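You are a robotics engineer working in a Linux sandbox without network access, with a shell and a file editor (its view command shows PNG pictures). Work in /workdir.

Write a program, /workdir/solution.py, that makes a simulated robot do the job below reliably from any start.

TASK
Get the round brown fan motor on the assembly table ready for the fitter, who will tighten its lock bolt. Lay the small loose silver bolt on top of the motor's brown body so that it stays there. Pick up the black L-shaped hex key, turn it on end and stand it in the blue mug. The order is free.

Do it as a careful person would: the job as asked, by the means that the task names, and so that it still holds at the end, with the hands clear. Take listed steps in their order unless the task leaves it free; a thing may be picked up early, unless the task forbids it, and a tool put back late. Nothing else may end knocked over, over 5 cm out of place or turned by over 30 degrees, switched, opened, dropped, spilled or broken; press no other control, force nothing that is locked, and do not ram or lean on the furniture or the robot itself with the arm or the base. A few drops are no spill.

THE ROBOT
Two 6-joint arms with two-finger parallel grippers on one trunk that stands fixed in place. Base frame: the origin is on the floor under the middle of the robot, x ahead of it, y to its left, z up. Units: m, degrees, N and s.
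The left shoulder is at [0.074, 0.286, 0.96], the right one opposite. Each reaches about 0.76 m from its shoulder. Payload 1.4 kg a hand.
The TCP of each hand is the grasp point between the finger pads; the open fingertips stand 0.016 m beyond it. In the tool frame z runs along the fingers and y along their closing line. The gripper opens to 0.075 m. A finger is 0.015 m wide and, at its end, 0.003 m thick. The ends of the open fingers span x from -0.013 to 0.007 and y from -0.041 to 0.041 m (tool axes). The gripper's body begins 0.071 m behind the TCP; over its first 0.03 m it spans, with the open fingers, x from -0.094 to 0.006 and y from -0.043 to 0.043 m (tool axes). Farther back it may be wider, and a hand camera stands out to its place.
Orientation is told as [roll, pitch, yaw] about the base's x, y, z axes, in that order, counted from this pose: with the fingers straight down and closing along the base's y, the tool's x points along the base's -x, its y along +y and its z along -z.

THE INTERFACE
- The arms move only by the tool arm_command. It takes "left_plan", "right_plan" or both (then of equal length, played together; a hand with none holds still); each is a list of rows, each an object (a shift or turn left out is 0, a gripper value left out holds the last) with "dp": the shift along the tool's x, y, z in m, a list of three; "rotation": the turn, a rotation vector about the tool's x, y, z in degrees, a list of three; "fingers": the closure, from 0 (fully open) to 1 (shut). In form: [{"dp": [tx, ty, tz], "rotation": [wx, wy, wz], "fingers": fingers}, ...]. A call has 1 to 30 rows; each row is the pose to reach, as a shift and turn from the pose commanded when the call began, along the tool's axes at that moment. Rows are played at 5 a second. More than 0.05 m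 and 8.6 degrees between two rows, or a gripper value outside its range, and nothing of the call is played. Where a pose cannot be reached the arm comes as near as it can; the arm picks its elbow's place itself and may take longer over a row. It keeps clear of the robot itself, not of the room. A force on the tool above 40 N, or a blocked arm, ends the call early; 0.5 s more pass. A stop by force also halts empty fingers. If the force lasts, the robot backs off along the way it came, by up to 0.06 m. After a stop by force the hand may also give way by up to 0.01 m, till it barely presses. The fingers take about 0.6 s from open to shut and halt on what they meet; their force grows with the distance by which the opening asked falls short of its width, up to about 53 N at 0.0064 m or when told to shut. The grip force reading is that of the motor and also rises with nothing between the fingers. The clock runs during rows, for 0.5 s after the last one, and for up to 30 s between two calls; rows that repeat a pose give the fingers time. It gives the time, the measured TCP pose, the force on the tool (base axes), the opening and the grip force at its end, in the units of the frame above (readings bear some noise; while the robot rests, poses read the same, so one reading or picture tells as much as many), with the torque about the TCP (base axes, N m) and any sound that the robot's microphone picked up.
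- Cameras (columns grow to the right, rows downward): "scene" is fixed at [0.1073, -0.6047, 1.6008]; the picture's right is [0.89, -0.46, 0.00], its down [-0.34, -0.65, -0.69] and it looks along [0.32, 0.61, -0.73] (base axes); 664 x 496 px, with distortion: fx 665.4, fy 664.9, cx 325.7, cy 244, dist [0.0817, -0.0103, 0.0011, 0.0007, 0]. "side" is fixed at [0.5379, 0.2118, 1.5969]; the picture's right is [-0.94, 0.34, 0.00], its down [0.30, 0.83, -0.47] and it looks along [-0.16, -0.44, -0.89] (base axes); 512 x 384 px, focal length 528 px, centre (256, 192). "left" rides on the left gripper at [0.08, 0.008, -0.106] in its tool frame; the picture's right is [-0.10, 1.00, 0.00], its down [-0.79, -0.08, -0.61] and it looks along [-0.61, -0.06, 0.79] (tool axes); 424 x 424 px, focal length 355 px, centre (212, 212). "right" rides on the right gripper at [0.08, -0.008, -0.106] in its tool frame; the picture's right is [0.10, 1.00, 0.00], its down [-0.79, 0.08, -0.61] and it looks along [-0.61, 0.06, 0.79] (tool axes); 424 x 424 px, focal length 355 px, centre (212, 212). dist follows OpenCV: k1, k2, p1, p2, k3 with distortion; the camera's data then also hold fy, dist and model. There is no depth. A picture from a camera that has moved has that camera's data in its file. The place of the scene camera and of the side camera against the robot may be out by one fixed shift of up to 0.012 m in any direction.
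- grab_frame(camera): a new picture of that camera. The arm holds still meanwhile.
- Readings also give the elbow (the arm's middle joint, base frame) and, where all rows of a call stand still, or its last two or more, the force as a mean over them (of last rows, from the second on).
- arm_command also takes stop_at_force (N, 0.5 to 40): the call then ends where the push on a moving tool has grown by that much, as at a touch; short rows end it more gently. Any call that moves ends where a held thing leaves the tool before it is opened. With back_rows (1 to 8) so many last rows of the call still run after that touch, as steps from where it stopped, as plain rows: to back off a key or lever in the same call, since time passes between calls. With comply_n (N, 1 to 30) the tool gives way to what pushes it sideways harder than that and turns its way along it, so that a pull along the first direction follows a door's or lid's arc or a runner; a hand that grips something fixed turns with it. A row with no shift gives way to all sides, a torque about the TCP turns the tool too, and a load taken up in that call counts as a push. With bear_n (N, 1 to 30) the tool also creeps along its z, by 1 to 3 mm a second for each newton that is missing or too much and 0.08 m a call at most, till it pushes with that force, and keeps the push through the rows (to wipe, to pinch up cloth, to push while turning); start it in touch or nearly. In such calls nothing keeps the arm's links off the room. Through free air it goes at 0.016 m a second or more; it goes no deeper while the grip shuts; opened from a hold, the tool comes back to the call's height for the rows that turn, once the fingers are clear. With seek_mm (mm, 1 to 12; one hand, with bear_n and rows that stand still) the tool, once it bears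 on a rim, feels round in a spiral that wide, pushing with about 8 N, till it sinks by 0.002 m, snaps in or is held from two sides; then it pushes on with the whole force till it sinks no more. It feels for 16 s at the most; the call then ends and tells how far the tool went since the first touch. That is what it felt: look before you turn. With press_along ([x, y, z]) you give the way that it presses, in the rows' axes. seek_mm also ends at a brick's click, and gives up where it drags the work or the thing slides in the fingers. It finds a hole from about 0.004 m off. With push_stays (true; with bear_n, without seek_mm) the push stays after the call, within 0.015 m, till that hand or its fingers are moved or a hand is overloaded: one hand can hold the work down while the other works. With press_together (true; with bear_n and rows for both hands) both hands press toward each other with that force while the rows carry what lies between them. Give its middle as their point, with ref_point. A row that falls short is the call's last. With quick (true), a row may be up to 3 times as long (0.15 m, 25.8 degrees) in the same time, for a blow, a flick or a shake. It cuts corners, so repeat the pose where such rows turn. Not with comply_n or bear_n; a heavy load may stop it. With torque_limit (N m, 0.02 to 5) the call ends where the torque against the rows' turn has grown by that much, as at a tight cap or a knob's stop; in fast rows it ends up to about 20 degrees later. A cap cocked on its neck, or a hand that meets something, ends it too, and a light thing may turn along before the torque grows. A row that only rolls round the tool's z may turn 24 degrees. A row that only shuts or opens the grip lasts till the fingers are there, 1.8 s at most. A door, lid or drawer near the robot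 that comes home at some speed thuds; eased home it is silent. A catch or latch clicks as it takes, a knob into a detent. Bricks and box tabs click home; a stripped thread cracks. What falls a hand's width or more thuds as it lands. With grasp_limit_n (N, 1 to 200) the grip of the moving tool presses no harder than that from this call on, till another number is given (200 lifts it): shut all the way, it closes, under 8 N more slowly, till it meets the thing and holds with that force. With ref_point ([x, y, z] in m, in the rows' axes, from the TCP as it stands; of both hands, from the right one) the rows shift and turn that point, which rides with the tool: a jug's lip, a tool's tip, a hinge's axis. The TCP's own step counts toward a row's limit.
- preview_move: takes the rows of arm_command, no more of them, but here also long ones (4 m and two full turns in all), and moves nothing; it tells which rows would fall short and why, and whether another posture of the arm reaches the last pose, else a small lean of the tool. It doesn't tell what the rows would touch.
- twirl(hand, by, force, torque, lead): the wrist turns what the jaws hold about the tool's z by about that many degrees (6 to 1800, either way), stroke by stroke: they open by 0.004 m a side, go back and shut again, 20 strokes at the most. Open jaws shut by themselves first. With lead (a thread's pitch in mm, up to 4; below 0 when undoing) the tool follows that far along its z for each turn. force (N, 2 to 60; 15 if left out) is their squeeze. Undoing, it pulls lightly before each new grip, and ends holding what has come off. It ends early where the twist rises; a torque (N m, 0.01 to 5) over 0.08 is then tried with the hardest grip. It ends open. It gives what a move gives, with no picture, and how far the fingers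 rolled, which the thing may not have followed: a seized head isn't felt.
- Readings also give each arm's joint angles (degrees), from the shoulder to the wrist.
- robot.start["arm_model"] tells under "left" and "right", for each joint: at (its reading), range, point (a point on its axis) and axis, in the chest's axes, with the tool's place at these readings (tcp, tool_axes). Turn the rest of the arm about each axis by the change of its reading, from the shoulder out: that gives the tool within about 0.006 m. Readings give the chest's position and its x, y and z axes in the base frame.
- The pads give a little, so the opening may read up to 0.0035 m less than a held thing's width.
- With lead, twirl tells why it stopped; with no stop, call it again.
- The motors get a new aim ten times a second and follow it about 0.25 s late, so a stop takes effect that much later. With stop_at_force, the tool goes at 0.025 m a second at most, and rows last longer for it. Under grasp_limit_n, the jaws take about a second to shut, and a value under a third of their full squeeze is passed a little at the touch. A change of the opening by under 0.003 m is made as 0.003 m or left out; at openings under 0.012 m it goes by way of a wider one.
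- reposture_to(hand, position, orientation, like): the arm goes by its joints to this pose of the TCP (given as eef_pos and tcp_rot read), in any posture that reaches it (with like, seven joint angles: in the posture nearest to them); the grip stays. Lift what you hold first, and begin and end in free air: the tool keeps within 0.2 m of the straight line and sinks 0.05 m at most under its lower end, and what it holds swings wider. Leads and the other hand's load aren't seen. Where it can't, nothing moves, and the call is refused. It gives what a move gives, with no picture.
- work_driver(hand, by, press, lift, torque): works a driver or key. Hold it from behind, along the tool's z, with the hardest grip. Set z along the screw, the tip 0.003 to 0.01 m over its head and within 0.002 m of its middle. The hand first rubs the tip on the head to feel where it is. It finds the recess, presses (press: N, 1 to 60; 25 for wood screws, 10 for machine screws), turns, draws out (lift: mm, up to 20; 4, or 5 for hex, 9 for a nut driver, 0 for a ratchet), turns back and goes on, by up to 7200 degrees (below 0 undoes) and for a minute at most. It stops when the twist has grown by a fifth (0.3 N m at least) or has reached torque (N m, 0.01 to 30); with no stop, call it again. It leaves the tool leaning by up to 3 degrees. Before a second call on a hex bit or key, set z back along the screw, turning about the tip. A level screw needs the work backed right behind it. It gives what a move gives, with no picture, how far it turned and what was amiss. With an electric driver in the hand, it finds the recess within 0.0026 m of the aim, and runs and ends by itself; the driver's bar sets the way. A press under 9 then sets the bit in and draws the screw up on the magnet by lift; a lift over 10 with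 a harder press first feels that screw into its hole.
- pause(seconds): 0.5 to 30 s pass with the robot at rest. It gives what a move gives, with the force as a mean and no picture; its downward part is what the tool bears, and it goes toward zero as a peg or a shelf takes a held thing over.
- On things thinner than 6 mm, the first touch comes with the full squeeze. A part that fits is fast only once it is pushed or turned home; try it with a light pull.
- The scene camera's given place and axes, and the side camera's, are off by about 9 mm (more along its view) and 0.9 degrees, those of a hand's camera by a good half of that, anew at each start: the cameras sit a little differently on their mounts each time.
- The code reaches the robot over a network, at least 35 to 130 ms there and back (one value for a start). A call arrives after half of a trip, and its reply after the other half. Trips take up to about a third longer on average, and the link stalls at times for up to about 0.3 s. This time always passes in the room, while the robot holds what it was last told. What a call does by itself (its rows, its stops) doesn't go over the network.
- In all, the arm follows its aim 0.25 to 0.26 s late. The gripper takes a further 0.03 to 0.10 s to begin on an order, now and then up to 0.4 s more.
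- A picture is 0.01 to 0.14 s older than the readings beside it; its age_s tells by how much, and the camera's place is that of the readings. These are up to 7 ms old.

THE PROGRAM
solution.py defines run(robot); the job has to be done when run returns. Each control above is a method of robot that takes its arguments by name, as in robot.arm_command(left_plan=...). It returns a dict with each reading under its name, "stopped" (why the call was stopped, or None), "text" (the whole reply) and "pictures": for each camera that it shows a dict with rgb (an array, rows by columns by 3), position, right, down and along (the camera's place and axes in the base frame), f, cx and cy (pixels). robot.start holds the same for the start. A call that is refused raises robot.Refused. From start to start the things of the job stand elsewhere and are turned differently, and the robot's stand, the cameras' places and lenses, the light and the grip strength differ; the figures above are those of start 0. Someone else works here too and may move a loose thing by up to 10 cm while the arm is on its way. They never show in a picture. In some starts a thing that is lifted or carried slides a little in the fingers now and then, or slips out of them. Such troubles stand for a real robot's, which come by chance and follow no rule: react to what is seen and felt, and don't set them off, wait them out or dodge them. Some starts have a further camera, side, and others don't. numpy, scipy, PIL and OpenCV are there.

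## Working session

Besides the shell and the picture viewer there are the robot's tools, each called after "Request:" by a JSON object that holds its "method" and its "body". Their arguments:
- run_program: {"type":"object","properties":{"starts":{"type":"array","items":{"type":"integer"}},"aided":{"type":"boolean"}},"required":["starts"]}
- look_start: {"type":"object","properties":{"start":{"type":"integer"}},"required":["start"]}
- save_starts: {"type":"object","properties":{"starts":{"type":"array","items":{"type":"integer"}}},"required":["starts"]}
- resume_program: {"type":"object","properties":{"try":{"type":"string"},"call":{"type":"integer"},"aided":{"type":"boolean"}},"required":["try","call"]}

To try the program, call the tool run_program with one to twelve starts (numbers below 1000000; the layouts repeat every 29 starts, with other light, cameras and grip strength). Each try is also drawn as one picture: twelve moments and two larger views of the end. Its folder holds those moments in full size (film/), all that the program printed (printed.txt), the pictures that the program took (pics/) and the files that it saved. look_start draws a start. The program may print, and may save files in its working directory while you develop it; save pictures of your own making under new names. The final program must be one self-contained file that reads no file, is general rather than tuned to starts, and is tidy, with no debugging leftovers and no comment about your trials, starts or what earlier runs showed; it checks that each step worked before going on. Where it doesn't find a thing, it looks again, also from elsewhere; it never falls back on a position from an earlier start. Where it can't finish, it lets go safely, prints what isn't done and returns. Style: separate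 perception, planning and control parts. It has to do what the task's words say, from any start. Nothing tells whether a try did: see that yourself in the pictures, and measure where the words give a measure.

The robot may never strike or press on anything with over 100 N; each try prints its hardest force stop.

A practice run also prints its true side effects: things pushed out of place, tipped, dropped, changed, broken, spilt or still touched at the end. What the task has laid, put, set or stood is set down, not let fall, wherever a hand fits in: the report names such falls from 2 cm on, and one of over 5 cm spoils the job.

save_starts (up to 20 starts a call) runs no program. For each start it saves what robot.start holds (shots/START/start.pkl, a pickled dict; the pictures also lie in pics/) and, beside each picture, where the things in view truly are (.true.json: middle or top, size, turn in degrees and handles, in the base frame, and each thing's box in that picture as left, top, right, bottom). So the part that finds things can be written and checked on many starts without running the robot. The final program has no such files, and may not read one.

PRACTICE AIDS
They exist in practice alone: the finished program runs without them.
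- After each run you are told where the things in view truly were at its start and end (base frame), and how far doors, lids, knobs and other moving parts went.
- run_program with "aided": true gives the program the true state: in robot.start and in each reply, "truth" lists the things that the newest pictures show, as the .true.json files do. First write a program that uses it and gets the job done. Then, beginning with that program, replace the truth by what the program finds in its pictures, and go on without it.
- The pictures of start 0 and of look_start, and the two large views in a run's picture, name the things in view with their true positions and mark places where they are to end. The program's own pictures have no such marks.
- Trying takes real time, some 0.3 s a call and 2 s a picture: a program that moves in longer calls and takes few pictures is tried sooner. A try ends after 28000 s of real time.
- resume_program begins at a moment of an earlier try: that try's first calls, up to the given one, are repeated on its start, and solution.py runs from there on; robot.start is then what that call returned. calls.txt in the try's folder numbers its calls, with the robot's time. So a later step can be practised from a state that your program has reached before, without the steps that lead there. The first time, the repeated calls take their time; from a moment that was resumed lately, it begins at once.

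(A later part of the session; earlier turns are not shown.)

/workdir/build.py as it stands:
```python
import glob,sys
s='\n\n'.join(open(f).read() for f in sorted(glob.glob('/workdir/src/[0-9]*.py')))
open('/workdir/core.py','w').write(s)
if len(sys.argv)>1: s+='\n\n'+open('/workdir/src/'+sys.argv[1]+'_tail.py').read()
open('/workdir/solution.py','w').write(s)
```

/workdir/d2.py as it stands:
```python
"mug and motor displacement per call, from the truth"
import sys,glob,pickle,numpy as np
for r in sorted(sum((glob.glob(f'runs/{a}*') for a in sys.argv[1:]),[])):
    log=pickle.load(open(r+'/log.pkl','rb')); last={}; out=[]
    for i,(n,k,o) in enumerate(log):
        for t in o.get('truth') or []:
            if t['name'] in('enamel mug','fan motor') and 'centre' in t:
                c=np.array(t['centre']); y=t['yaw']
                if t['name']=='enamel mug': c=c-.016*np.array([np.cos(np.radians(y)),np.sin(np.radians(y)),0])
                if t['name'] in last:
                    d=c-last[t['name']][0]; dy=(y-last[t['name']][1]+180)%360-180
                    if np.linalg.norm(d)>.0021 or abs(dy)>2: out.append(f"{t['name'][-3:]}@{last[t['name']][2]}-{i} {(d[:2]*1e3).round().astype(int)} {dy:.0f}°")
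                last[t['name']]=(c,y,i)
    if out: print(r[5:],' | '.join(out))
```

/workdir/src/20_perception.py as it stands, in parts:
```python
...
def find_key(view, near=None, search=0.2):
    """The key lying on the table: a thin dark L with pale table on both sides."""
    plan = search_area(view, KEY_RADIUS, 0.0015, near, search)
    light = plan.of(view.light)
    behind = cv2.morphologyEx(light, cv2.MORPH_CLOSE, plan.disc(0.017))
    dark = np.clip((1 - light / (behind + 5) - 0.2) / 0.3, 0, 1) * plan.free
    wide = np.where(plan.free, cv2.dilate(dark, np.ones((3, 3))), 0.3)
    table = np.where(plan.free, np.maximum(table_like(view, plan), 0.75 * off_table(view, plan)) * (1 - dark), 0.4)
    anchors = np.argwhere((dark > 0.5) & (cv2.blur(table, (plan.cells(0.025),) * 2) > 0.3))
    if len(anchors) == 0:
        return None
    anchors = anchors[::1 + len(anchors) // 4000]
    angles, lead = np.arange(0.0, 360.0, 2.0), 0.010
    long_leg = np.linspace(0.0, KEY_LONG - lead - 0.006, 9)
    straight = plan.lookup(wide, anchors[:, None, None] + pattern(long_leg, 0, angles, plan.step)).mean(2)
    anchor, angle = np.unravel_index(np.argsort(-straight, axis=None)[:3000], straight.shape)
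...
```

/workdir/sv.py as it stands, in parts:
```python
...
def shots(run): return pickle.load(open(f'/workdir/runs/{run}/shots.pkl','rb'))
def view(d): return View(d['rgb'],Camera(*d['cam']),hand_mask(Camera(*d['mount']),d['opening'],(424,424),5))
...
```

```bash
cd /workdir && ls runs | tail -4 && cat runs/027_start1022/printed.txt | head; cat runs/027_start1022/trace.txt | cut -c1-150 | head -80
```

```text
025_start1016
025_start1018
025_start1034
027_start1022
13 post [0.656 0.224 0.78 ] h0 s1.07
13 survey 
     motor [ 0.576 -0.013  0.781] h0 s0.94 err[-1.  4.  1.] 
     mug [0.545 0.185 0.78 ] h0 s1.00 err[1. 5. 0.] 
     key [ 0.486 -0.062  0.783] h88 s1.00 err[3. 2. 1.] 
     bolt [ 0.389 -0.289  0.784] h141 s1.00 err[-5.  5.  0.] 
     post [0.656 0.224 0.78 ] h0 s1.07 tote 168 -0.45499999999999985
15 glance right mug [0.545 0.183 0.781] h0 s1.00 err[1. 3. 1.] (0.477 0.111 0.935 y45 l36) mis26 n3 t2
17 glance right key [ 0.485 -0.063  0.783] h86 s1.00 err[1. 0. 1.] (0.447 -0.044 0.905 y34 l9) mis26 n3 t2
17 post [0.656 0.22  0.78 ] h0 s1.11
19 glance right key [ 0.485 -0.063  0.783] h86 s1.00 err[2. 0. 1.] (0.446 -0.048 0.912 y34 l10) mis26 n3 t2
22 glance right key [ 0.484 -0.062  0.783] h86 s1.00 err[1. 2. 1.] (0.487 -0.023 0.891 y-75 l-10) mis29 n3 t2
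25 lower (0.485 -0.050 0.796 y-94 l-30) miss [ 4.2  1.4 47.2]
26 confirm key [ 0.485 -0.063  0.783] h86 s1.00 err[2. 0. 1.] shift [ 1.  -1.8  0. ]
30 lower (0.486 -0.052 0.796 y-94 l-30) miss [ 2.1  0.7 10. ]
32 feel True miss [2.3 1.  1.6] F [-1.4 -0.7  5. ] w 0.0262
33 confirm key [ 0.485 -0.063  0.783] h86 s1.00 err[1. 1. 1.] shift [-0.7  0.   0. ]
33 along -1.3 key
34 closed right key 0.0048 rev 1 worth 0.05 (0.486 -0.050 0.796 y-94 l-31)
41 lower (0.454 -0.100 0.796 y-60 l-30) miss [0.7 0.  8.1]
43 feel True miss [1.  0.3 0.6] F [-5.  -0.5  4.4] w 0.0048
49 laid on table key (0.454 -0.100 0.796 y-60 l-30)
52 glance right mug [0.545 0.182 0.781] h0 s1.00 err[0. 3. 1.] (0.476 0.105 0.930 y44 l34) mis31 n3 t2
54 glance right key [ 0.462 -0.109  0.783] h120 s1.00 err[0. 2. 1.] (0.401 -0.096 0.909 y32 l11) mis31 n4 t2
54 post [0.656 0.22  0.78 ] h0 s1.09
56 glance right key [ 0.463 -0.11   0.783] h120 s1.00 err[1. 2. 1.] (0.440 -0.069 0.864 y120 l1) mis31 n4 t2
59 lower (0.421 -0.038 0.796 y120 l-8) miss [ 2.3  2.2 38.2]
60 confirm key [ 0.464 -0.111  0.783] h120 s1.00 err[ 1. -0.  1.] shift [ 0.5 -1.8  0. ]
64 lower (0.422 -0.040 0.796 y120 l-8) miss [ 0.8 -0.4  8.4]
66 feel True miss [ 1.1 -0.9 -1.5] F [-1.5 -0.1  5.6] w 0.0259
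67 confirm key [ 0.464 -0.112  0.783] h120 s1.00 err[ 2. -0.  1.] shift [0.4 0.2 0. ]
67 along -0.9 key
68 closed right key 0.0043 rev 0 worth 1.0 (0.423 -0.041 0.796 y120 l-8)
73 glance right mug [0.546 0.181 0.78 ] h0 s0.83 err[2. 2. 0.] (0.482 0.119 0.940 y45 l41) mis33 n4 t2
77 lower (0.536 0.190 0.870 y44 l70) miss [-0.6  0.8 90.8]
80 feel False miss [-0.9  1.2 48.8] F [2.6 2.6 0.9] w 0.0043
81 lower (0.536 0.190 0.870 y44 l70) miss [ 0.2  0.3 28.7]
83 lower (0.542 0.196 0.870 y44 l70) miss [ 0.7  0.5 13.6]
85 feel True miss [ 3.7  3.7 -0.2] F [-1.6 -1.8  3. ] w 0.0043
86 wall True [30. 30. 30.] [30. 30. 30.] [[0.558, 0.194, 0.831], -136.0, 79, [0.784, 0.878]]
96 glance right mug [0.546 0.179 0.78 ] h0 s0.90 err[ 2. -0. -0.] (0.487 0.122 0.934 y45 l41) mis40 n4 t2
96 key_in_mug 0.98 [[0.558, 0.197, 0.83], -123.0, 76, [0.783, 0.878]]
98 glance right motor [ 0.576 -0.017  0.779] h0 s0.93 err[-1.  0. -1.] (0.499 -0.067 0.954 y29 l19) mis42 n4 t2
100 glance right bolt [ 0.396 -0.294  0.784] h140 s1.00 err[2. 0. 0.] (0.358 -0.294 0.900 y2 l10) mis42 n5 t2
100 post [0.656 0.22  0.78 ] h0 s1.11
102 glance right bolt [ 0.395 -0.293  0.784] h142 s1.00 err[1. 1. 0.] (0.400 -0.284 0.826 y49 l10) mis43 n5 t2
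105 lower (0.394 -0.294 0.797 y52 l10) miss [ 6.3 -0.5 45.4]
106 confirm bolt [ 0.394 -0.295  0.784] h140 s1.00 err[ 0. -1.  0.] shift [-1.1 -2.1  0. ]
110 lower (0.393 -0.296 0.797 y50 l10) miss [ 0.3 -0.6  8.7]
112 feel True miss [ 0.5 -0.4  0.4] F [-0.4 -0.3  5.6] w 0.06
113 confirm bolt [ 0.395 -0.294  0.784] h141 s1.00 err[ 1. -0.  0.] shift [0.7 0.7 0. ]
113 along -0.9 bolt
114 closed right bolt 0.0348 rev 1 worth 1.0 (0.393 -0.296 0.797 y51 l10)
117 glance right motor [ 0.575 -0.016  0.779] h0 s0.80 err[-2.  1. -1.] (0.528 -0.047 0.910 y29 l31) mis44 n5 t2
119 lower (0.545 -0.033 0.851 y29 l30) miss [ 1.2  0.4 36.6]
120 confirm motor [ 0.575 -0.016  0.779] h0 s0.76 err[-2.  1. -1.] shift [-0.2  0.3  0. ]
123 lower (0.544 -0.033 0.851 y29 l30) miss [-1.2 -0.4  7.7]
125 feel True miss [ 4.   2.9 -0.5] F [3.  0.8 3.8] w 0.0348
133 glance right motor [ 0.576 -0.018  0.779] h0 s0.84 err[-1. -1. -1.] (0.519 -0.048 0.927 y29 l26) mis47 n5 t2
133 bolt_on_motor 1.0 [[0.555, -0.027, 0.839], 119.0, 5, [0.832, 0.846]]
134 cpu 22
```

View /workdir/runs/027_start1022/film.png

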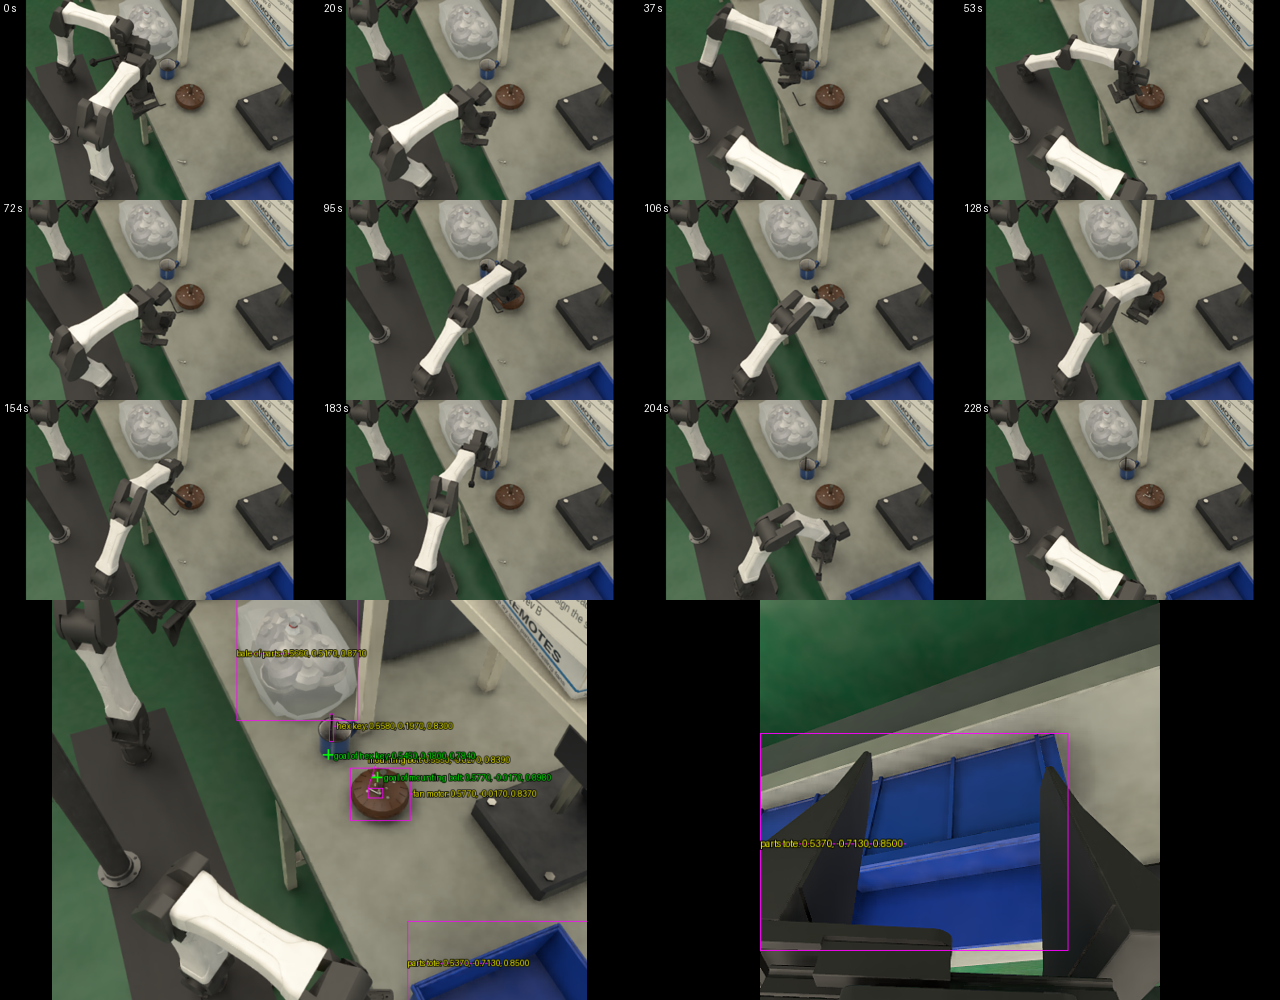

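```bash
cd /workdir && echo 1016 > res.txt
```

```text
(no output)
```

Request:
{"method": "resume_program", "body": {"try": "024_start1016", "call": 57, "aided": true}}

```text
start 1016: the program ran to its end; ended at 249 s after 128 calls; force stops 0; side effects: none; picture: runs/028_start1016/film.png
truly, at the start (base frame, m): mounting bolt middle [0.343, -0.21, 0.784], turned -118.0 degrees; fan motor middle [0.515, -0.2, 0.837], turned 46.0 degrees; hex key middle [0.379, 0.044, 0.782], turned -85.0 degrees; mug top [0.568, -0.011, 0.784], turned 159.0 degrees; enamel mug middle [0.554, -0.006, 0.82], turned 159.0 degrees
truly, at the end (base frame, m): fan motor middle [0.515, -0.2, 0.837], turned 46.0 degrees; hex key middle [0.573, -0.023, 0.827], turned 28.0 degrees; bale of parts middle [0.466, 0.567, 0.871], turned -93.0 degrees; parts tote middle [0.437, -0.82, 0.85], turned -91.0 degrees
```

```bash
cd /workdir && cat runs/028_start1016/printed.txt | head; cat runs/028_start1016/trace.txt | cut -c1-150 | head -80
```

```text
13 post [0.564 0.272 0.78 ] h0 s1.39
13 survey 
     motor [ 0.517 -0.202  0.782] h0 s0.88 err[ 2. -2.  2.] 
     mug [ 0.577 -0.011  0.787] h0 s1.00 err[8. 1. 7.] 
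     key [ 0.212 -0.009  0.783] h44 s0.70 err[-6. -1. 15.] 
     bolt [ 0.346 -0.21   0.784] h-119 s1.00 err[ 3. -0.  0.] 
     post [0.564 0.272 0.78 ] h0 s1.39 tote 0 
15 glance left mug [ 0.576 -0.016  0.782] h0 s0.92 err[ 7. -4.  2.] (0.505 0.032 0.948 y-32 l25) mis35 n2 t2
17 glance left key [ 0.239 -0.029  0.783] h44 s0.89 err[ 25. -25.  14.] (0.215 0.060 0.917 y-57 l10) mis37 n3 t2
17 post [0.568 0.268 0.78 ] h0 s1.57
19 glance left key None (0.275 0.002 0.860 y44 l1) mis37 n3 t2
21 glance left key None (0.243 0.043 0.912 y-53 l9) mis37 n3 t2
23 glance left key None (0.220 0.015 0.918 y-15 l10) mis37 n3 t2
25 glance left key None (0.276 0.053 0.917 y-94 l10) mis37 n3 t2
31 glance left key [ 0.239 -0.028  0.783] h44 s0.84 err[ 24. -22.  15.] (0.235 0.056 0.921 y-54 l10) mis49 n3 t2
33 glance left key None (0.275 -0.004 0.859 y43 l1) mis49 n3 t2
35 glance left key None (0.243 0.047 0.911 y-53 l9) mis49 n3 t2
37 glance left key [ 0.233 -0.029  0.783] h44 s0.91 err[ 20. -26.  14.] (0.221 0.020 0.918 y-15 l9) mis62 n3 t2
39 glance left key None (0.268 -0.004 0.861 y43 l1) mis62 n3 t2
41 glance left key None (0.238 0.046 0.911 y-54 l9) mis62 n3 t2
43 glance left key [ 0.235 -0.024  0.783] h44 s0.82 err[ 18. -17.  15.] (0.213 0.018 0.918 y-16 l10) mis64 n3 t2
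45 glance left key [ 0.226 -0.02   0.783] h43 s0.80 err[  8. -12.  14.] (0.268 -0.001 0.858 y44 l1) mis79 n3 t2
48 lower (0.286 0.036 0.796 y43 l-8) miss [ 0.7 -0.2 38. ]
49 confirm key [ 0.226 -0.024  0.783] h43 s0.80 err[ 14. -22.  14.] shift [ 0.1 -3.8  0. ]
53 lower (0.286 0.033 0.796 y43 l-8) miss [-1.6  0.2  7.5]
55 feel True miss [ 0.8 -1.8  0.4] F [0.2 0.3 6.4] w 0.0265
56 confirm key [ 0.226 -0.024  0.783] h43 s0.80 err[ 14. -23.  14.] shift [-0.  0.  0.]
56 along -0.8 key
57 closed left key 0.0041 rev 0 worth 1.0 (0.285 0.032 0.797 y43 l-8)
60 glance left mug [ 0.567 -0.013  0.783] h0 s0.85 err[-2. -2.  3.] (0.499 0.025 0.941 y-33 l35) mis82 n3 t2
63 lower (0.573 -0.001 0.873 y-33 l70) miss [-0.8  0.3 89.9]
66 feel False miss [ 0.4 -0.3 45.8] F [-0.1 -0.2  1.5] w 0.0036
67 lower (0.573 -0.001 0.873 y-33 l70) miss [-0.   0.3 30.5]
69 lower (0.579 -0.006 0.873 y-33 l70) miss [ 0.9 -0.  12.8]
71 feel True miss [ 6.3 -3.4  3.2] F [-3.3  1.1  2.8] w 0.0036
72 wall True [25. 25. 25.] [25. 25. 25.] [[0.603, -0.016, 0.834], 144.0, 91, [0.784, 0.884]]
81 glance left mug [ 0.586 -0.012  0.782] h0 s0.89 err[9. 1. 2.] (0.535 0.006 0.930 y-32 l26) mis83 n4 t2
81 key_in_mug 1.0 [[0.573, -0.023, 0.827], 28.0, 118, [0.781, 0.872]]
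86 glance right motor [ 0.517 -0.198  0.781] h0 s0.89 err[2. 2. 1.] (0.419 -0.227 0.957 y13 l20) mis85 n4 t2
88 glance right bolt [ 0.345 -0.208  0.784] h-118 s1.00 err[2. 2. 0.] (0.314 -0.222 0.899 y17 l10) mis85 n5 t2
88 post [0.56  0.268 0.78 ] h0 s1.65
90 glance right bolt [ 0.344 -0.21   0.784] h-121 s1.00 err[1. 0. 0.] (0.350 -0.210 0.821 y-27 l10) mis85 n5 t2
93 lower (0.342 -0.208 0.797 y-31 l10) miss [ 5.1  1.  43.2]
94 confirm bolt [ 0.343 -0.209  0.784] h-120 s1.00 err[-0.  1.  0.] shift [-1.1  0.7  0. ]
98 lower (0.341 -0.208 0.797 y-30 l10) miss [ 0.2  0.2 10.2]
100 feel True miss [ 0.1 -0.  -0.1] F [-0.5 -0.3  3.9] w 0.0599
101 confirm bolt [ 0.344 -0.209  0.784] h-116 s1.00 err[1. 1. 0.] shift [ 1.  -0.4  0. ]
101 along -1.0 bolt
102 closed right bolt 0.0349 rev 1 worth 1.0 (0.341 -0.208 0.797 y-26 l10)
105 glance right motor [ 0.515 -0.201  0.781] h0 s0.72 err[ 0. -1.  1.] (0.456 -0.215 0.905 y12 l31) mis86 n5 t2
107 lower (0.481 -0.209 0.853 y13 l30) miss [ 0.6  1.1 37.3]
108 confirm motor [ 0.516 -0.201  0.781] h0 s0.60 err[ 1. -1.  1.] shift [ 0.3  0.8 -0.2]
111 lower (0.481 -0.208 0.853 y13 l30) miss [ 0.1 -0.3  8.3]
113 feel True miss [ 5.9  1.3 -0.8] F [-0.1 -0.1  5.4] w 0.0349
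122 glance right motor [ 0.516 -0.201  0.781] h0 s0.85 err[ 1. -1.  1.] (0.475 -0.212 0.942 y12 l11) mis87 n5 t2
122 bolt_on_motor 1.0 [[0.495, -0.207, 0.839], -79.0, 5, [0.832, 0.846]]
123 cpu 18
```

View /workdir/runs/028_start1016/film.png

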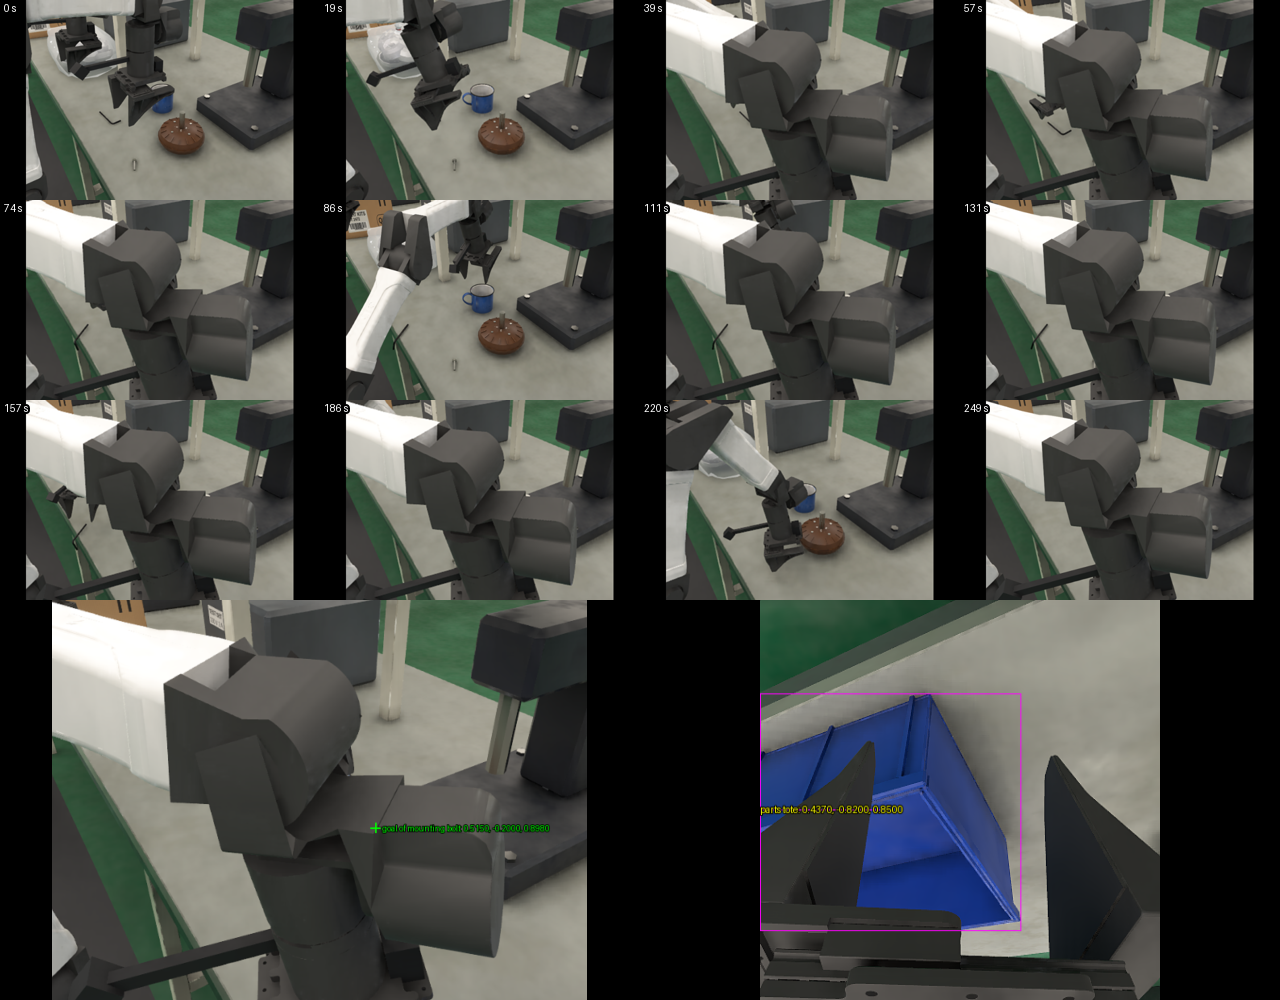

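```bash
cd /workdir; cat > ko2.py <<'EOF'
from ko import *
print([(d['i'],(k:=find_key(view(d),d['near'],.16)) and round(k.score,2)) for d in shots('028_start1016') if d['name']=='key' and not d.get('confirm')])
EOF
export OMP_NUM_THREADS=1; python3 ko2.py; sed -i 's/0.75 \* off_table(view, plan)/0.95 * off_table(view, plan)/' src/20_perception.py; python3 build.py dev; python3 ko2.py; python3 ko.py 1; python3 sv.py 4 .75 'key(17|19|21|23|25|33|45|56)$' 028_start1016
```

```text
[(17, 0.89), (19, 0.75), (21, 0.75), (23, 0.64), (25, 0.74), (31, 0.81), (33, 0.72), (35, 0.74), (37, 0.91), (39, 0.72), (41, 0.68), (43, 0.77), (45, 0.8)]
[(17, 0.95), (19, 0.79), (21, 0.79), (23, 0.69), (25, 0.78), (31, 0.86), (33, 0.76), (35, 0.79), (37, 0.98), (39, 0.78), (41, 0.73), (43, 0.83), (45, 0.85)]
074_right (array([ 0.224, -0.017,  0.783]), 52, -1, 0.83, 1)
076_right (array([ 0.23 , -0.011,  0.783]), 47, -1, 0.98, 2)
079_right (array([0.227, 0.002, 0.783]), 43, -1, 0.74, 1)
true 472 [0.7755 0.94   1.     1.    ] 446
('017_start188', 14, False, 0.89, array([ 0.78, -0.06]))
('021_start271', 13, False, 0.89, array([0.79, 0.19]))
('020_start235', 13, False, 0.83, array([0.65, 0.05]))
('016_start174', 13, False, 0.82, array([0.77, 0.08]))
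('017_start189', 14, False, 0.82, array([0.53, 0.11]))
('020_start184', 14, False, 0.82, array([0.78, 0.17]))
('021_start266', 738, False, 0.81, array([ 0.27, -0.36]))
('021_start282', 14, False, 0.81, array([0.59, 0.22]))
('022_start293', 13, False, 0.81, array([0.62, 0.09]))
('022_start305', 14, False, 0.81, array([0.54, 0.11]))
('017_start191', 14, False, 0.8, array([0.78, 0.02]))
('023_start315', 14, False, 0.8, array([0.78, 0.07]))
('019_start187', 14, False, 0.79, array([ 0.79, -0.03]))
('021_start266', 543, False, 0.79, array([ 0.27, -0.33]))
```

View /workdir/view/a.png

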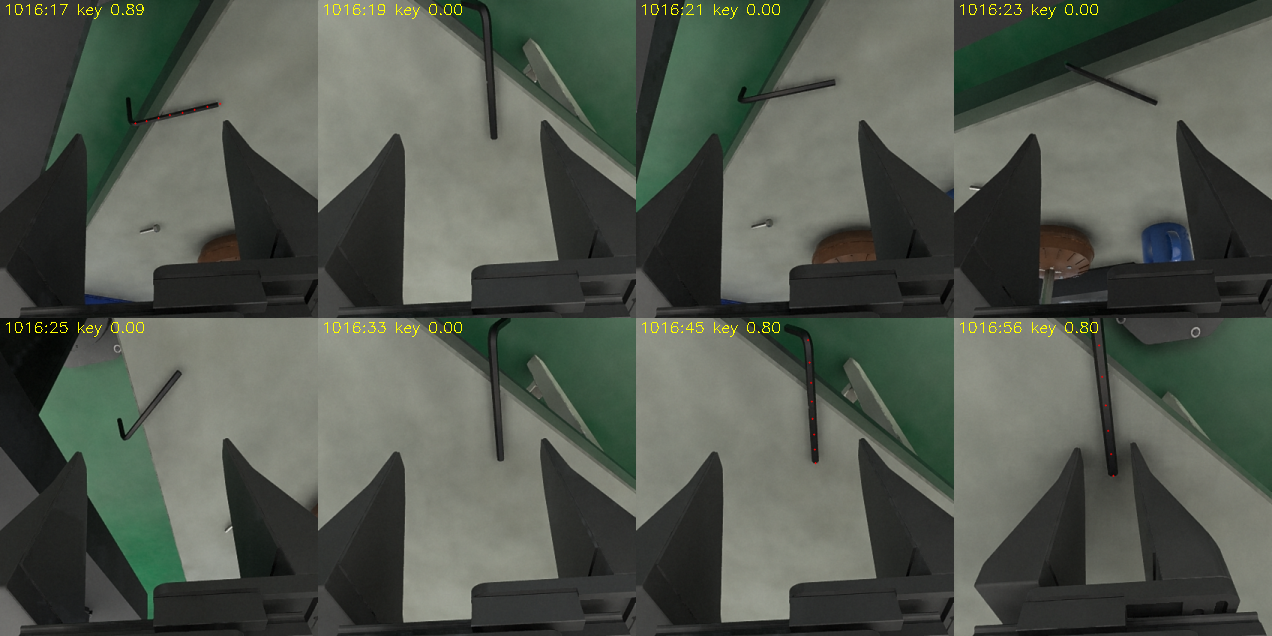

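```bash
cd /workdir && export OMP_NUM_THREADS=1; sed -i 's/0.95 \* off_table(view, plan)/0.85 * off_table(view, plan)/' src/20_perception.py; python3 build.py dev; python3 ko2.py; python3 ko.py 1 | grep -v ", 1[34], False"; python3 -c "print([2030+k for k in (7,19,3,13,14,25,26,20,22,6,16,17)])"
```

```text
[(17, 0.92), (19, 0.77), (21, 0.77), (23, 0.67), (25, 0.76), (31, 0.83), (33, 0.74), (35, 0.76), (37, 0.94), (39, 0.75), (41, 0.7), (43, 0.8), (45, 0.82)]
074_right (array([ 0.224, -0.017,  0.783]), 52, -1, 0.82, 1)
076_right (array([ 0.23 , -0.011,  0.783]), 47, -1, 0.94, 2)
079_right (array([0.227, 0.002, 0.783]), 43, -1, 0.73, 1)
true 472 [0.7755 0.94   1.     1.    ] 446
[2037, 2049, 2033, 2043, 2044, 2055, 2056, 2050, 2052, 2036, 2046, 2047]
```

Request:
{"method": "run_program", "body": {"starts": [2037,2049,2033,2043,2044,2055,2056,2050,2052,2036,2046,2047], "aided": true}}

```text
start 2037: the program ran to its end; ended at 211 s after 168 calls; force stops 0; side effects: none; picture: runs/029_start2037/film.png
truly, at the start (base frame, m): mounting bolt middle [0.394, -0.294, 0.784], turned 140.0 degrees; fan motor middle [0.577, -0.017, 0.837], turned -135.0 degrees; hex key middle [0.44, 0.052, 0.782], turned -92.0 degrees; mug top [0.545, 0.18, 0.784], turned 9.0 degrees; enamel mug middle [0.56, 0.182, 0.82], turned 9.0 degrees
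truly, at the end (base frame, m): mounting bolt middle [0.559, -0.026, 0.839], turned 120.0 degrees; fan motor middle [0.577, -0.017, 0.837], turned -135.0 degrees; hex key middle [0.571, 0.193, 0.823], turned -15.0 degrees; mug top [0.545, 0.18, 0.784], turned 9.0 degrees; bale of parts middle [0.566, 0.517, 0.871], turned -93.0 degrees; parts tote middle [0.537, -0.713, 0.85], turned -91.0 degrees
Setback: the left arm was stopped: stopped in row 4 (left hand): the held thing left the tool; the commanded pose is now the measured one
Setback: the left arm was stopped: stopped in row 7 (left hand): the held thing left the tool; the commanded pose is now the measured one

start 2049: the program ran to its end; ended at 263 s after 189 calls; force stops 0; side effects: none; picture: runs/029_start2049/film.png
truly, at the start (base frame, m): mounting bolt middle [0.377, -0.246, 0.784], turned 18.0 degrees; fan motor middle [0.641, -0.006, 0.837], turned -109.0 degrees; hex key middle [0.457, 0.15, 0.782], turned 91.0 degrees; mug top [0.576, 0.215, 0.784], turned -102.0 degrees; enamel mug middle [0.573, 0.2, 0.82], turned -102.0 degrees
truly, at the end (base frame, m): mounting bolt middle [0.618, -0.014, 0.839], turned 113.0 degrees; fan motor middle [0.641, -0.006, 0.837], turned -109.0 degrees; hex key middle [0.604, 0.215, 0.831], turned 175.0 degrees; mug top [0.578, 0.215, 0.784], turned -100.0 degrees; bale of parts middle [0.566, 0.517, 0.871], turned -93.0 degrees; parts tote middle [0.537, -0.704, 0.85], turned -91.0 degrees
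Setback: the left arm was stopped: stopped in row 12 (left hand): the held thing left the tool; the commanded pose is now the measured one
Setback: the left arm was stopped: stopped in row 4 (left hand): the held thing left the tool; the commanded pose is now the measured one

start 2033: the program ran to its end; ended at 187 s after 147 calls; force stops 0; side effects: none; picture: runs/029_start2033/film.png
truly, at the start (base frame, m): mounting bolt middle [0.415, -0.302, 0.784], turned 48.0 degrees; fan motor middle [0.431, -0.167, 0.837], turned -170.0 degrees; hex key middle [0.391, 0.188, 0.782], turned 8.0 degrees; enamel mug middle [0.486, 0.055, 0.82], turned -25.0 degrees; parts tote middle [0.532, -0.75, 0.85], turned -91.0 degrees
truly, at the end (base frame, m): mounting bolt middle [0.41, -0.174, 0.839], turned 107.0 degrees; fan motor middle [0.431, -0.167, 0.837], turned -169.0 degrees; hex key middle [0.494, 0.05, 0.831], turned 165.0 degrees; bale of parts middle [0.516, 0.517, 0.871], turned -93.0 degrees; parts tote middle [0.532, -0.75, 0.85], turned -91.0 degrees
Setback: the key is no longer where it was

start 2043: the program ran to its end; ended at 167 s after 123 calls; force stops 0; side effects: none; picture: runs/029_start2043/film.png
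truly, at the start (base frame, m): mounting bolt middle [0.517, -0.125, 0.784], turned -50.0 degrees; fan motor middle [0.56, 0.02, 0.837], turned -85.0 degrees; hex key middle [0.403, 0.174, 0.782], turned -154.0 degrees; mug top [0.543, 0.199, 0.784], turned 6.0 degrees; enamel mug middle [0.558, 0.2, 0.82], turned 6.0 degrees; parts tote middle [0.554, -0.7, 0.85], turned -91.0 degrees
truly, at the end (base frame, m): mounting bolt middle [0.542, 0.005, 0.839], turned -56.0 degrees; fan motor middle [0.56, 0.02, 0.837], turned -85.0 degrees; hex key middle [0.572, 0.212, 0.82], turned 58.0 degrees; mug top [0.543, 0.199, 0.784], turned 5.0 degrees; bale of parts middle [0.466, 0.567, 0.871], turned -93.0 degrees; parts tote middle [0.554, -0.7, 0.85], turned -91.0 degrees
Setback: the key is no longer where it was

start 2044: the program ran to its end; ended at 205 s after 166 calls; force stops 0; side effects: none; picture: runs/029_start2044/film.png
truly, at the start (base frame, m): mounting bolt middle [0.387, -0.233, 0.784], turned 165.0 degrees; fan motor middle [0.531, -0.127, 0.837], turned 32.0 degrees; hex key middle [0.416, 0.196, 0.782], turned -175.0 degrees; mug top [0.563, 0.148, 0.784], turned 146.0 degrees; enamel mug middle [0.551, 0.156, 0.82], turned 146.0 degrees; parts tote middle [0.547, -0.7, 0.85], turned -91.0 degrees
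truly, at the end (base frame, m): mounting bolt middle [0.513, -0.13, 0.839], turned 110.0 degrees; fan motor middle [0.531, -0.127, 0.837], turned 32.0 degrees; hex key middle [0.588, 0.143, 0.831], turned -160.0 degrees; mug top [0.563, 0.148, 0.784], turned 146.0 degrees; bale of parts middle [0.466, 0.567, 0.871], turned -93.0 degrees; parts tote middle [0.547, -0.7, 0.85], turned -91.0 degrees
Setback: the left arm was stopped: stopped in row 4 (left hand): the held thing left the tool; the commanded pose is now the measured one

start 2055: the program ran to its end; ended at 226 s after 154 calls; force stops 0; side effects: none; picture: runs/029_start2055/film.png
truly, at the start (base frame, m): mounting bolt middle [0.383, -0.232, 0.784], turned 7.0 degrees; fan motor middle [0.661, -0.133, 0.837], turned -61.0 degrees; hex key middle [0.546, 0.086, 0.782], turned 58.0 degrees; mug top [0.665, 0.102, 0.784], turned -29.0 degrees; enamel mug middle [0.678, 0.095, 0.82], turned -29.0 degrees
truly, at the end (base frame, m): mounting bolt middle [0.641, -0.137, 0.839], turned 107.0 degrees; fan motor middle [0.661, -0.133, 0.837], turned -61.0 degrees; hex key middle [0.688, 0.098, 0.831], turned -157.0 degrees; bale of parts middle [0.566, 0.517, 0.871], turned -93.0 degrees

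start 2056: the program ran to its end; ended at 144 s after 102 calls; force stops 0; side effects: none; picture: runs/029_start2056/film.png
truly, at the start (base frame, m): mounting bolt middle [0.56, -0.266, 0.784], turned -116.0 degrees; fan motor middle [0.62, -0.022, 0.837], turned 13.0 degrees; hex key middle [0.492, 0.144, 0.782], turned 86.0 degrees; mug top [0.662, 0.24, 0.784], turned 0.0 degrees; enamel mug middle [0.677, 0.24, 0.82], turned 0.0 degrees; parts tote middle [0.63, -0.65, 0.85], turned -91.0 degrees
truly, at the end (base frame, m): mounting bolt middle [0.596, -0.033, 0.839], turned -64.0 degrees; fan motor middle [0.62, -0.022, 0.837], turned 13.0 degrees; hex key middle [0.686, 0.246, 0.829], turned -129.0 degrees; mug top [0.662, 0.24, 0.784], turned 0.0 degrees; bale of parts middle [0.516, 0.617, 0.871], turned -93.0 degrees

start 2050: the program ran to its end; ended at 195 s after 134 calls; force stops 0; side effects: none; picture: runs/029_start2050/film.png
truly, at the start (base frame, m): mounting bolt middle [0.445, -0.222, 0.784], turned 35.0 degrees; fan motor middle [0.536, -0.011, 0.837], turned 98.0 degrees; hex key middle [0.347, 0.076, 0.782], turned 41.0 degrees; mug top [0.598, 0.149, 0.784], turned 172.0 degrees; parts tote middle [0.487, -0.708, 0.85], turned -91.0 degrees; enamel mug middle [0.583, 0.151, 0.82], turned 172.0 degrees
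truly, at the end (base frame, m): mounting bolt middle [0.518, -0.018, 0.839], turned 118.0 degrees; fan motor middle [0.536, -0.011, 0.837], turned 98.0 degrees; hex key middle [0.62, 0.15, 0.83], turned -167.0 degrees; mug top [0.598, 0.149, 0.784], turned 172.0 degrees; bale of parts middle [0.516, 0.517, 0.871], turned -93.0 degrees; parts tote middle [0.487, -0.708, 0.85], turned -91.0 degrees
Setback: the left arm was stopped: stopped in row 4 (left hand): the held thing left the tool; the commanded pose is now the measured one

start 2052: the program ran to its end; ended at 143 s after 101 calls; force stops 0; side effects: none; picture: runs/029_start2052/film.png
truly, at the start (base frame, m): mounting bolt middle [0.499, -0.198, 0.784], turned 120.0 degrees; fan motor middle [0.553, -0.052, 0.837], turned 81.0 degrees; hex key middle [0.453, 0.131, 0.782], turned -57.0 degrees; enamel mug middle [0.522, 0.255, 0.82], turned 167.0 degrees
truly, at the end (base frame, m): mounting bolt middle [0.532, -0.062, 0.839], turned 115.0 degrees; fan motor middle [0.553, -0.052, 0.837], turned 81.0 degrees; hex key middle [0.56, 0.269, 0.821], turned 39.0 degrees; bale of parts middle [0.516, 0.567, 0.871], turned -93.0 degrees

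start 2036: the program ran to its end; ended at 163 s after 121 calls; force stops 0; side effects: none; picture: runs/029_start2036/film.png
truly, at the start (base frame, m): mounting bolt middle [0.562, -0.161, 0.784], turned -14.0 degrees; fan motor middle [0.517, -0.022, 0.837], turned 37.0 degrees; hex key middle [0.375, 0.218, 0.782], turned 114.0 degrees; mug top [0.563, 0.23, 0.784], turned -160.0 degrees; enamel mug middle [0.549, 0.225, 0.82], turned -160.0 degrees; parts tote middle [0.537, -0.611, 0.85], turned -91.0 degrees
truly, at the end (base frame, m): mounting bolt middle [0.501, -0.034, 0.839], turned -55.0 degrees; fan motor middle [0.517, -0.022, 0.837], turned 37.0 degrees; hex key middle [0.585, 0.229, 0.829], turned 170.0 degrees; mug top [0.564, 0.23, 0.784], turned -159.0 degrees; parts tote middle [0.537, -0.611, 0.85], turned -91.0 degrees; bale of parts middle [0.566, 0.617, 0.871], turned -93.0 degrees
Setback: the key is no longer where it was

start 2046: the program ran to its end; ended at 194 s after 142 calls; force stops 0; side effects: none; picture: runs/029_start2046/film.png
truly, at the start (base frame, m): mounting bolt middle [0.585, -0.236, 0.784], turned 97.0 degrees; fan motor middle [0.667, -0.037, 0.837], turned -94.0 degrees; hex key middle [0.488, 0.117, 0.782], turned 23.0 degrees; mug top [0.667, 0.176, 0.784], turned -54.0 degrees
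truly, at the end (base frame, m): mounting bolt middle [0.649, -0.045, 0.839], turned 114.0 degrees; fan motor middle [0.667, -0.037, 0.837], turned -94.0 degrees; hex key middle [0.685, 0.184, 0.832], turned -107.0 degrees; mug top [0.668, 0.177, 0.784], turned -54.0 degrees; bale of parts middle [0.566, 0.567, 0.871], turned -93.0 degrees

start 2047: the program ran to its end; ended at 131 s after 98 calls; force stops 0; side effects: none; picture: runs/029_start2047/film.png
truly, at the start (base frame, m): mounting bolt middle [0.463, -0.109, 0.784], turned -125.0 degrees; fan motor middle [0.599, 0.009, 0.837], turned 160.0 degrees; hex key middle [0.437, 0.073, 0.782], turned 145.0 degrees; enamel mug middle [0.605, 0.187, 0.82], turned 43.0 degrees
truly, at the end (base frame, m): mounting bolt middle [0.579, -0.005, 0.839], turned -60.0 degrees; fan motor middle [0.599, 0.009, 0.837], turned 160.0 degrees; hex key middle [0.61, 0.173, 0.826], turned 176.0 degrees; mug top [0.594, 0.177, 0.784], turned 43.0 degrees; bale of parts middle [0.516, 0.567, 0.871], turned -93.0 degrees
```

```bash
cd /workdir; python3 d2.py 029; grep -H "key_in_mug" runs/029_*/trace.txt runs/02[23]_*/trace.txt | sed 's/runs.//; s/.trace.txt//' | cut -c1-120
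```

```text
029_start2033:106 key_in_mug 0.99 [[0.494, 0.05, 0.831], 165.0, 78, [0.783, 0.879]]
029_start2036:79 key_in_mug 0.96 [[0.585, 0.229, 0.829], 170.0, 72, [0.783, 0.875]]
029_start2037:69 key_in_mug 0.09 [[0.473, 0.129, 0.782], -42.0, 0, [0.78, 0.785]]
029_start2037:71 key_in_mug 0.07 [[0.473, 0.129, 0.782], -42.0, 0, [0.78, 0.785]]
029_start2037:73 key_in_mug 0.1 [[0.473, 0.129, 0.782], -42.0, 0, [0.78, 0.785]]
029_start2037:120 key_in_mug 1.0 [[0.571, 0.193, 0.823], -15.0, 64, [0.776, 0.87]]
029_start2043:80 key_in_mug 1.0 [[0.572, 0.212, 0.82], 58.0, 103, [0.771, 0.87]]
029_start2044:125 key_in_mug 0.92 [[0.588, 0.143, 0.831], -160.0, 78, [0.782, 0.88]]
029_start2046:100 key_in_mug 1.0 [[0.685, 0.184, 0.832], -107.0, 85, [0.781, 0.882]]
029_start2047:57 key_in_mug 1.0 [[0.61, 0.173, 0.826], 176.0, 62, [0.783, 0.869]]
029_start2049:41 key_in_mug 0.38 [[0.501, 0.193, 0.782], -175.0, 180, [0.78, 0.785]]
029_start2049:43 key_in_mug 0.0 [[0.501, 0.193, 0.782], -175.0, 180, [0.78, 0.785]]
029_start2049:45 key_in_mug 0.5 [[0.501, 0.193, 0.782], -175.0, 180, [0.78, 0.785]]
029_start2049:148 key_in_mug 1.0 [[0.604, 0.215, 0.831], 175.0, 99, [0.783, 0.879]]
029_start2050:43 key_in_mug 0.0 [[0.431, 0.074, 0.782], 23.0, 180, [0.78, 0.785]]
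029_start2050:45 key_in_mug 0.0 [[0.431, 0.074, 0.782], 23.0, 180, [0.78, 0.785]]
029_start2050:47 key_in_mug 0.01 [[0.431, 0.074, 0.782], 23.0, 180, [0.78, 0.785]]
029_start2050:93 key_in_mug 1.0 [[0.62, 0.15, 0.83], -167.0, 103, [0.783, 0.877]]
029_start2052:59 key_in_mug 0.97 [[0.56, 0.269, 0.821], 39.0, 77, [0.771, 0.871]]
029_start2055:113 key_in_mug 0.93 [[0.688, 0.098, 0.831], -157.0, 77, [0.782, 0.88]]
029_start2056:62 key_in_mug 0.97 [[0.686, 0.246, 0.829], -129.0, 70, [0.782, 0.876]]
022_start290:60 key_in_mug 0.9 [[0.624, -0.018, 0.826], -162.0, 63, [0.783, 0.87]]
022_start292:57 key_in_mug 1.0 [[0.585, 0.151, 0.82], -12.0, 77, [0.771, 0.87]]
022_start293:108 key_in_mug 0.98 [[0.494, 0.048, 0.831], 180.0, 79, [0.782, 0.88]]
022_start294:60 key_in_mug 0.99 [[0.578, 0.137, 0.831], -129.0, 79, [0.783, 0.879]]
022_start297:75 key_in_mug 1.0 [[0.576, 0.183, 0.82], 27.0, 103, [0.77, 0.87]]
022_start298:101 key_in_mug 0.95 [[0.597, 0.14, 0.83], -132.0, 76, [0.783, 0.878]]
022_start299:62 key_in_mug 0.95 [[0.577, 0.082, 0.831], 148.0, 82, [0.783, 0.88]]
022_start301:61 key_in_mug 0.99 [[0.501, 0.176, 0.831], -126.0, 80, [0.783, 0.879]]
022_start302:59 key_in_mug 0.94 [[0.537, 0.0, 0.831], -138.0, 79, [0.783, 0.879]]
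022_start304:98 key_in_mug 0.96 [[0.586, 0.143, 0.829], 174.0, 73, [0.783, 0.876]]
022_start305:59 key_in_mug 0.92 [[0.406, 0.113, 0.831], -122.0, 78, [0.783, 0.878]]
022_start307:66 key_in_mug 1.0 [[0.607, 0.174, 0.826], 167.0, 61, [0.783, 0.868]]
023_start295:95 key_in_mug 0.96 [[0.669, 0.125, 0.831], 174.0, 80, [0.783, 0.879]]
023_start303:94 key_in_mug 1.0 [[0.573, 0.214, 0.822], 77.0, 112, [0.773, 0.87]]
023_start306:98 key_in_mug 1.0 [[0.69, 0.177, 0.83], -160.0, 74, [0.783, 0.877]]
023_start308:99 key_in_mug 1.0 [[0.51, 0.18, 0.827], -10.0, 84, [0.776, 0.877]]
023_start309:62 key_in_mug 0.97 [[0.591, 0.225, 0.831], -80.0, 84, [0.781, 0.882]]
023_start310:77 key_in_mug 0.87 [[0.613, 0.158, 0.832], -86.0, 87, [0.781, 0.883]]
023_start312:59 key_in_mug 0.96 [[0.562, 0.272, 0.827], 18.0, 72, [0.78, 0.875]]
023_start313:61 key_in_mug 0.97 [[0.565, 0.133, 0.831], 167.0, 79, [0.783, 0.878]]
023_start315:104 key_in_mug 0.94 [[0.69, 0.097, 0.831], -155.0, 77, [0.782, 0.879]]
023_start316:45 key_in_mug 0.1 [[0.543, 0.188, 0.782], -152.0, 180, [0.78, 0.785]]
023_start316:47 key_in_mug 0.12 [[0.543, 0.188, 0.782], -152.0, 180, [0.78, 0.785]]
023_start316:49 key_in_mug 0.12 [[0.543, 0.188, 0.782], -152.0, 180, [0.78, 0.785]]
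023_start316:134 key_in_mug 1.0 [[0.68, 0.247, 0.829], -132.0, 107, [0.783, 0.876]]
023_start317:59 key_in_mug 1.0 [[0.55, 0.196, 0.83], 172.0, 75, [0.783, 0.877]]
023_start318:77 key_in_mug 1.0 [[0.444, 0.207, 0.828], 58.0, 85, [0.778, 0.878]]
```

```bash
cd /workdir && python3 sv.py 3 1.0 'key_in_mug' 029_start2049; cat ev2.py | head -30; cat d2.py
```

```text
import sys,glob,sv,os,lib
from core import *
ims=[]
for r in sorted(sum((glob.glob(f'runs/{a}*') for a in sys.argv[2:]),[])):
    if not os.path.exists(r+'/shots.pkl'): continue
    for d in sv.shots(r[5:]):
        if d['name'] not in('bolt_on_motor','motor') or not d['found'] or d.get('confirm') or d['opening']<.07: continue
        v=sv.view(d); t=Thing('x',d['found'][0]); T=d.get('truth',{})
        if 'bolt' not in T: continue
        tr=T['bolt'][0][2]>.80; e=bolt_on_motor(v,t)
        if tr!=(sys.argv[1]=='T'): continue
        c=v.camera.project(t.place+UP*.057); S=.17/v.pixel_size(t.place+UP*.057); k=250/S
        M=np.array([[k,0,125-k*c[0]],[0,k,125-k*c[1]]]); im=cv2.warpAffine(d['rgb'],M,(250,250),flags=cv2.INTER_CUBIC)
        for u in v.camera.project(t.place+np.r_[ring(MOTOR_FLAT_RADIUS,.061,24),ring(.008,.115,6)]): cv2.circle(im,tuple(np.rint(M@np.r_[u,1]).astype(int)),1,(0,255,0),-1)
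        cv2.putText(im,f"{r.split('start')[1]}:{d['i']} {e:.2f}",(2,14),0,.5,(255,255,0),1); ims.append((e if tr else -e,im))
ims.sort(key=lambda x:x[0]); print(len(ims),[round(abs(e),2) for e,_ in ims]); lib.mont([i for _,i in ims[:12]],6,'view/a.png')
"mug and motor displacement per call, from the truth"
import sys,glob,pickle,numpy as np
for r in sorted(sum((glob.glob(f'runs/{a}*') for a in sys.argv[1:]),[])):
    log=pickle.load(open(r+'/log.pkl','rb')); last={}; out=[]
    for i,(n,k,o) in enumerate(log):
        for t in o.get('truth') or []:
            if t['name'] in('enamel mug','fan motor') and 'centre' in t:
                c=np.array(t['centre']); y=t['yaw']
                if t['name']=='enamel mug': c=c-.016*np.array([np.cos(np.radians(y)),np.sin(np.radians(y)),0])
                if t['name'] in last:
                    d=c-last[t['name']][0]; dy=(y-last[t['name']][1]+180)%360-180
                    if np.linalg.norm(d)>.0021 or abs(dy)>2: out.append(f"{t['name'][-3:]}@{last[t['name']][2]}-{i} {(d[:2]*1e3).round().astype(int)} {dy:.0f}°")
                last[t['name']]=(c,y,i)
    if out: print(r[5:],' | '.join(out))
```

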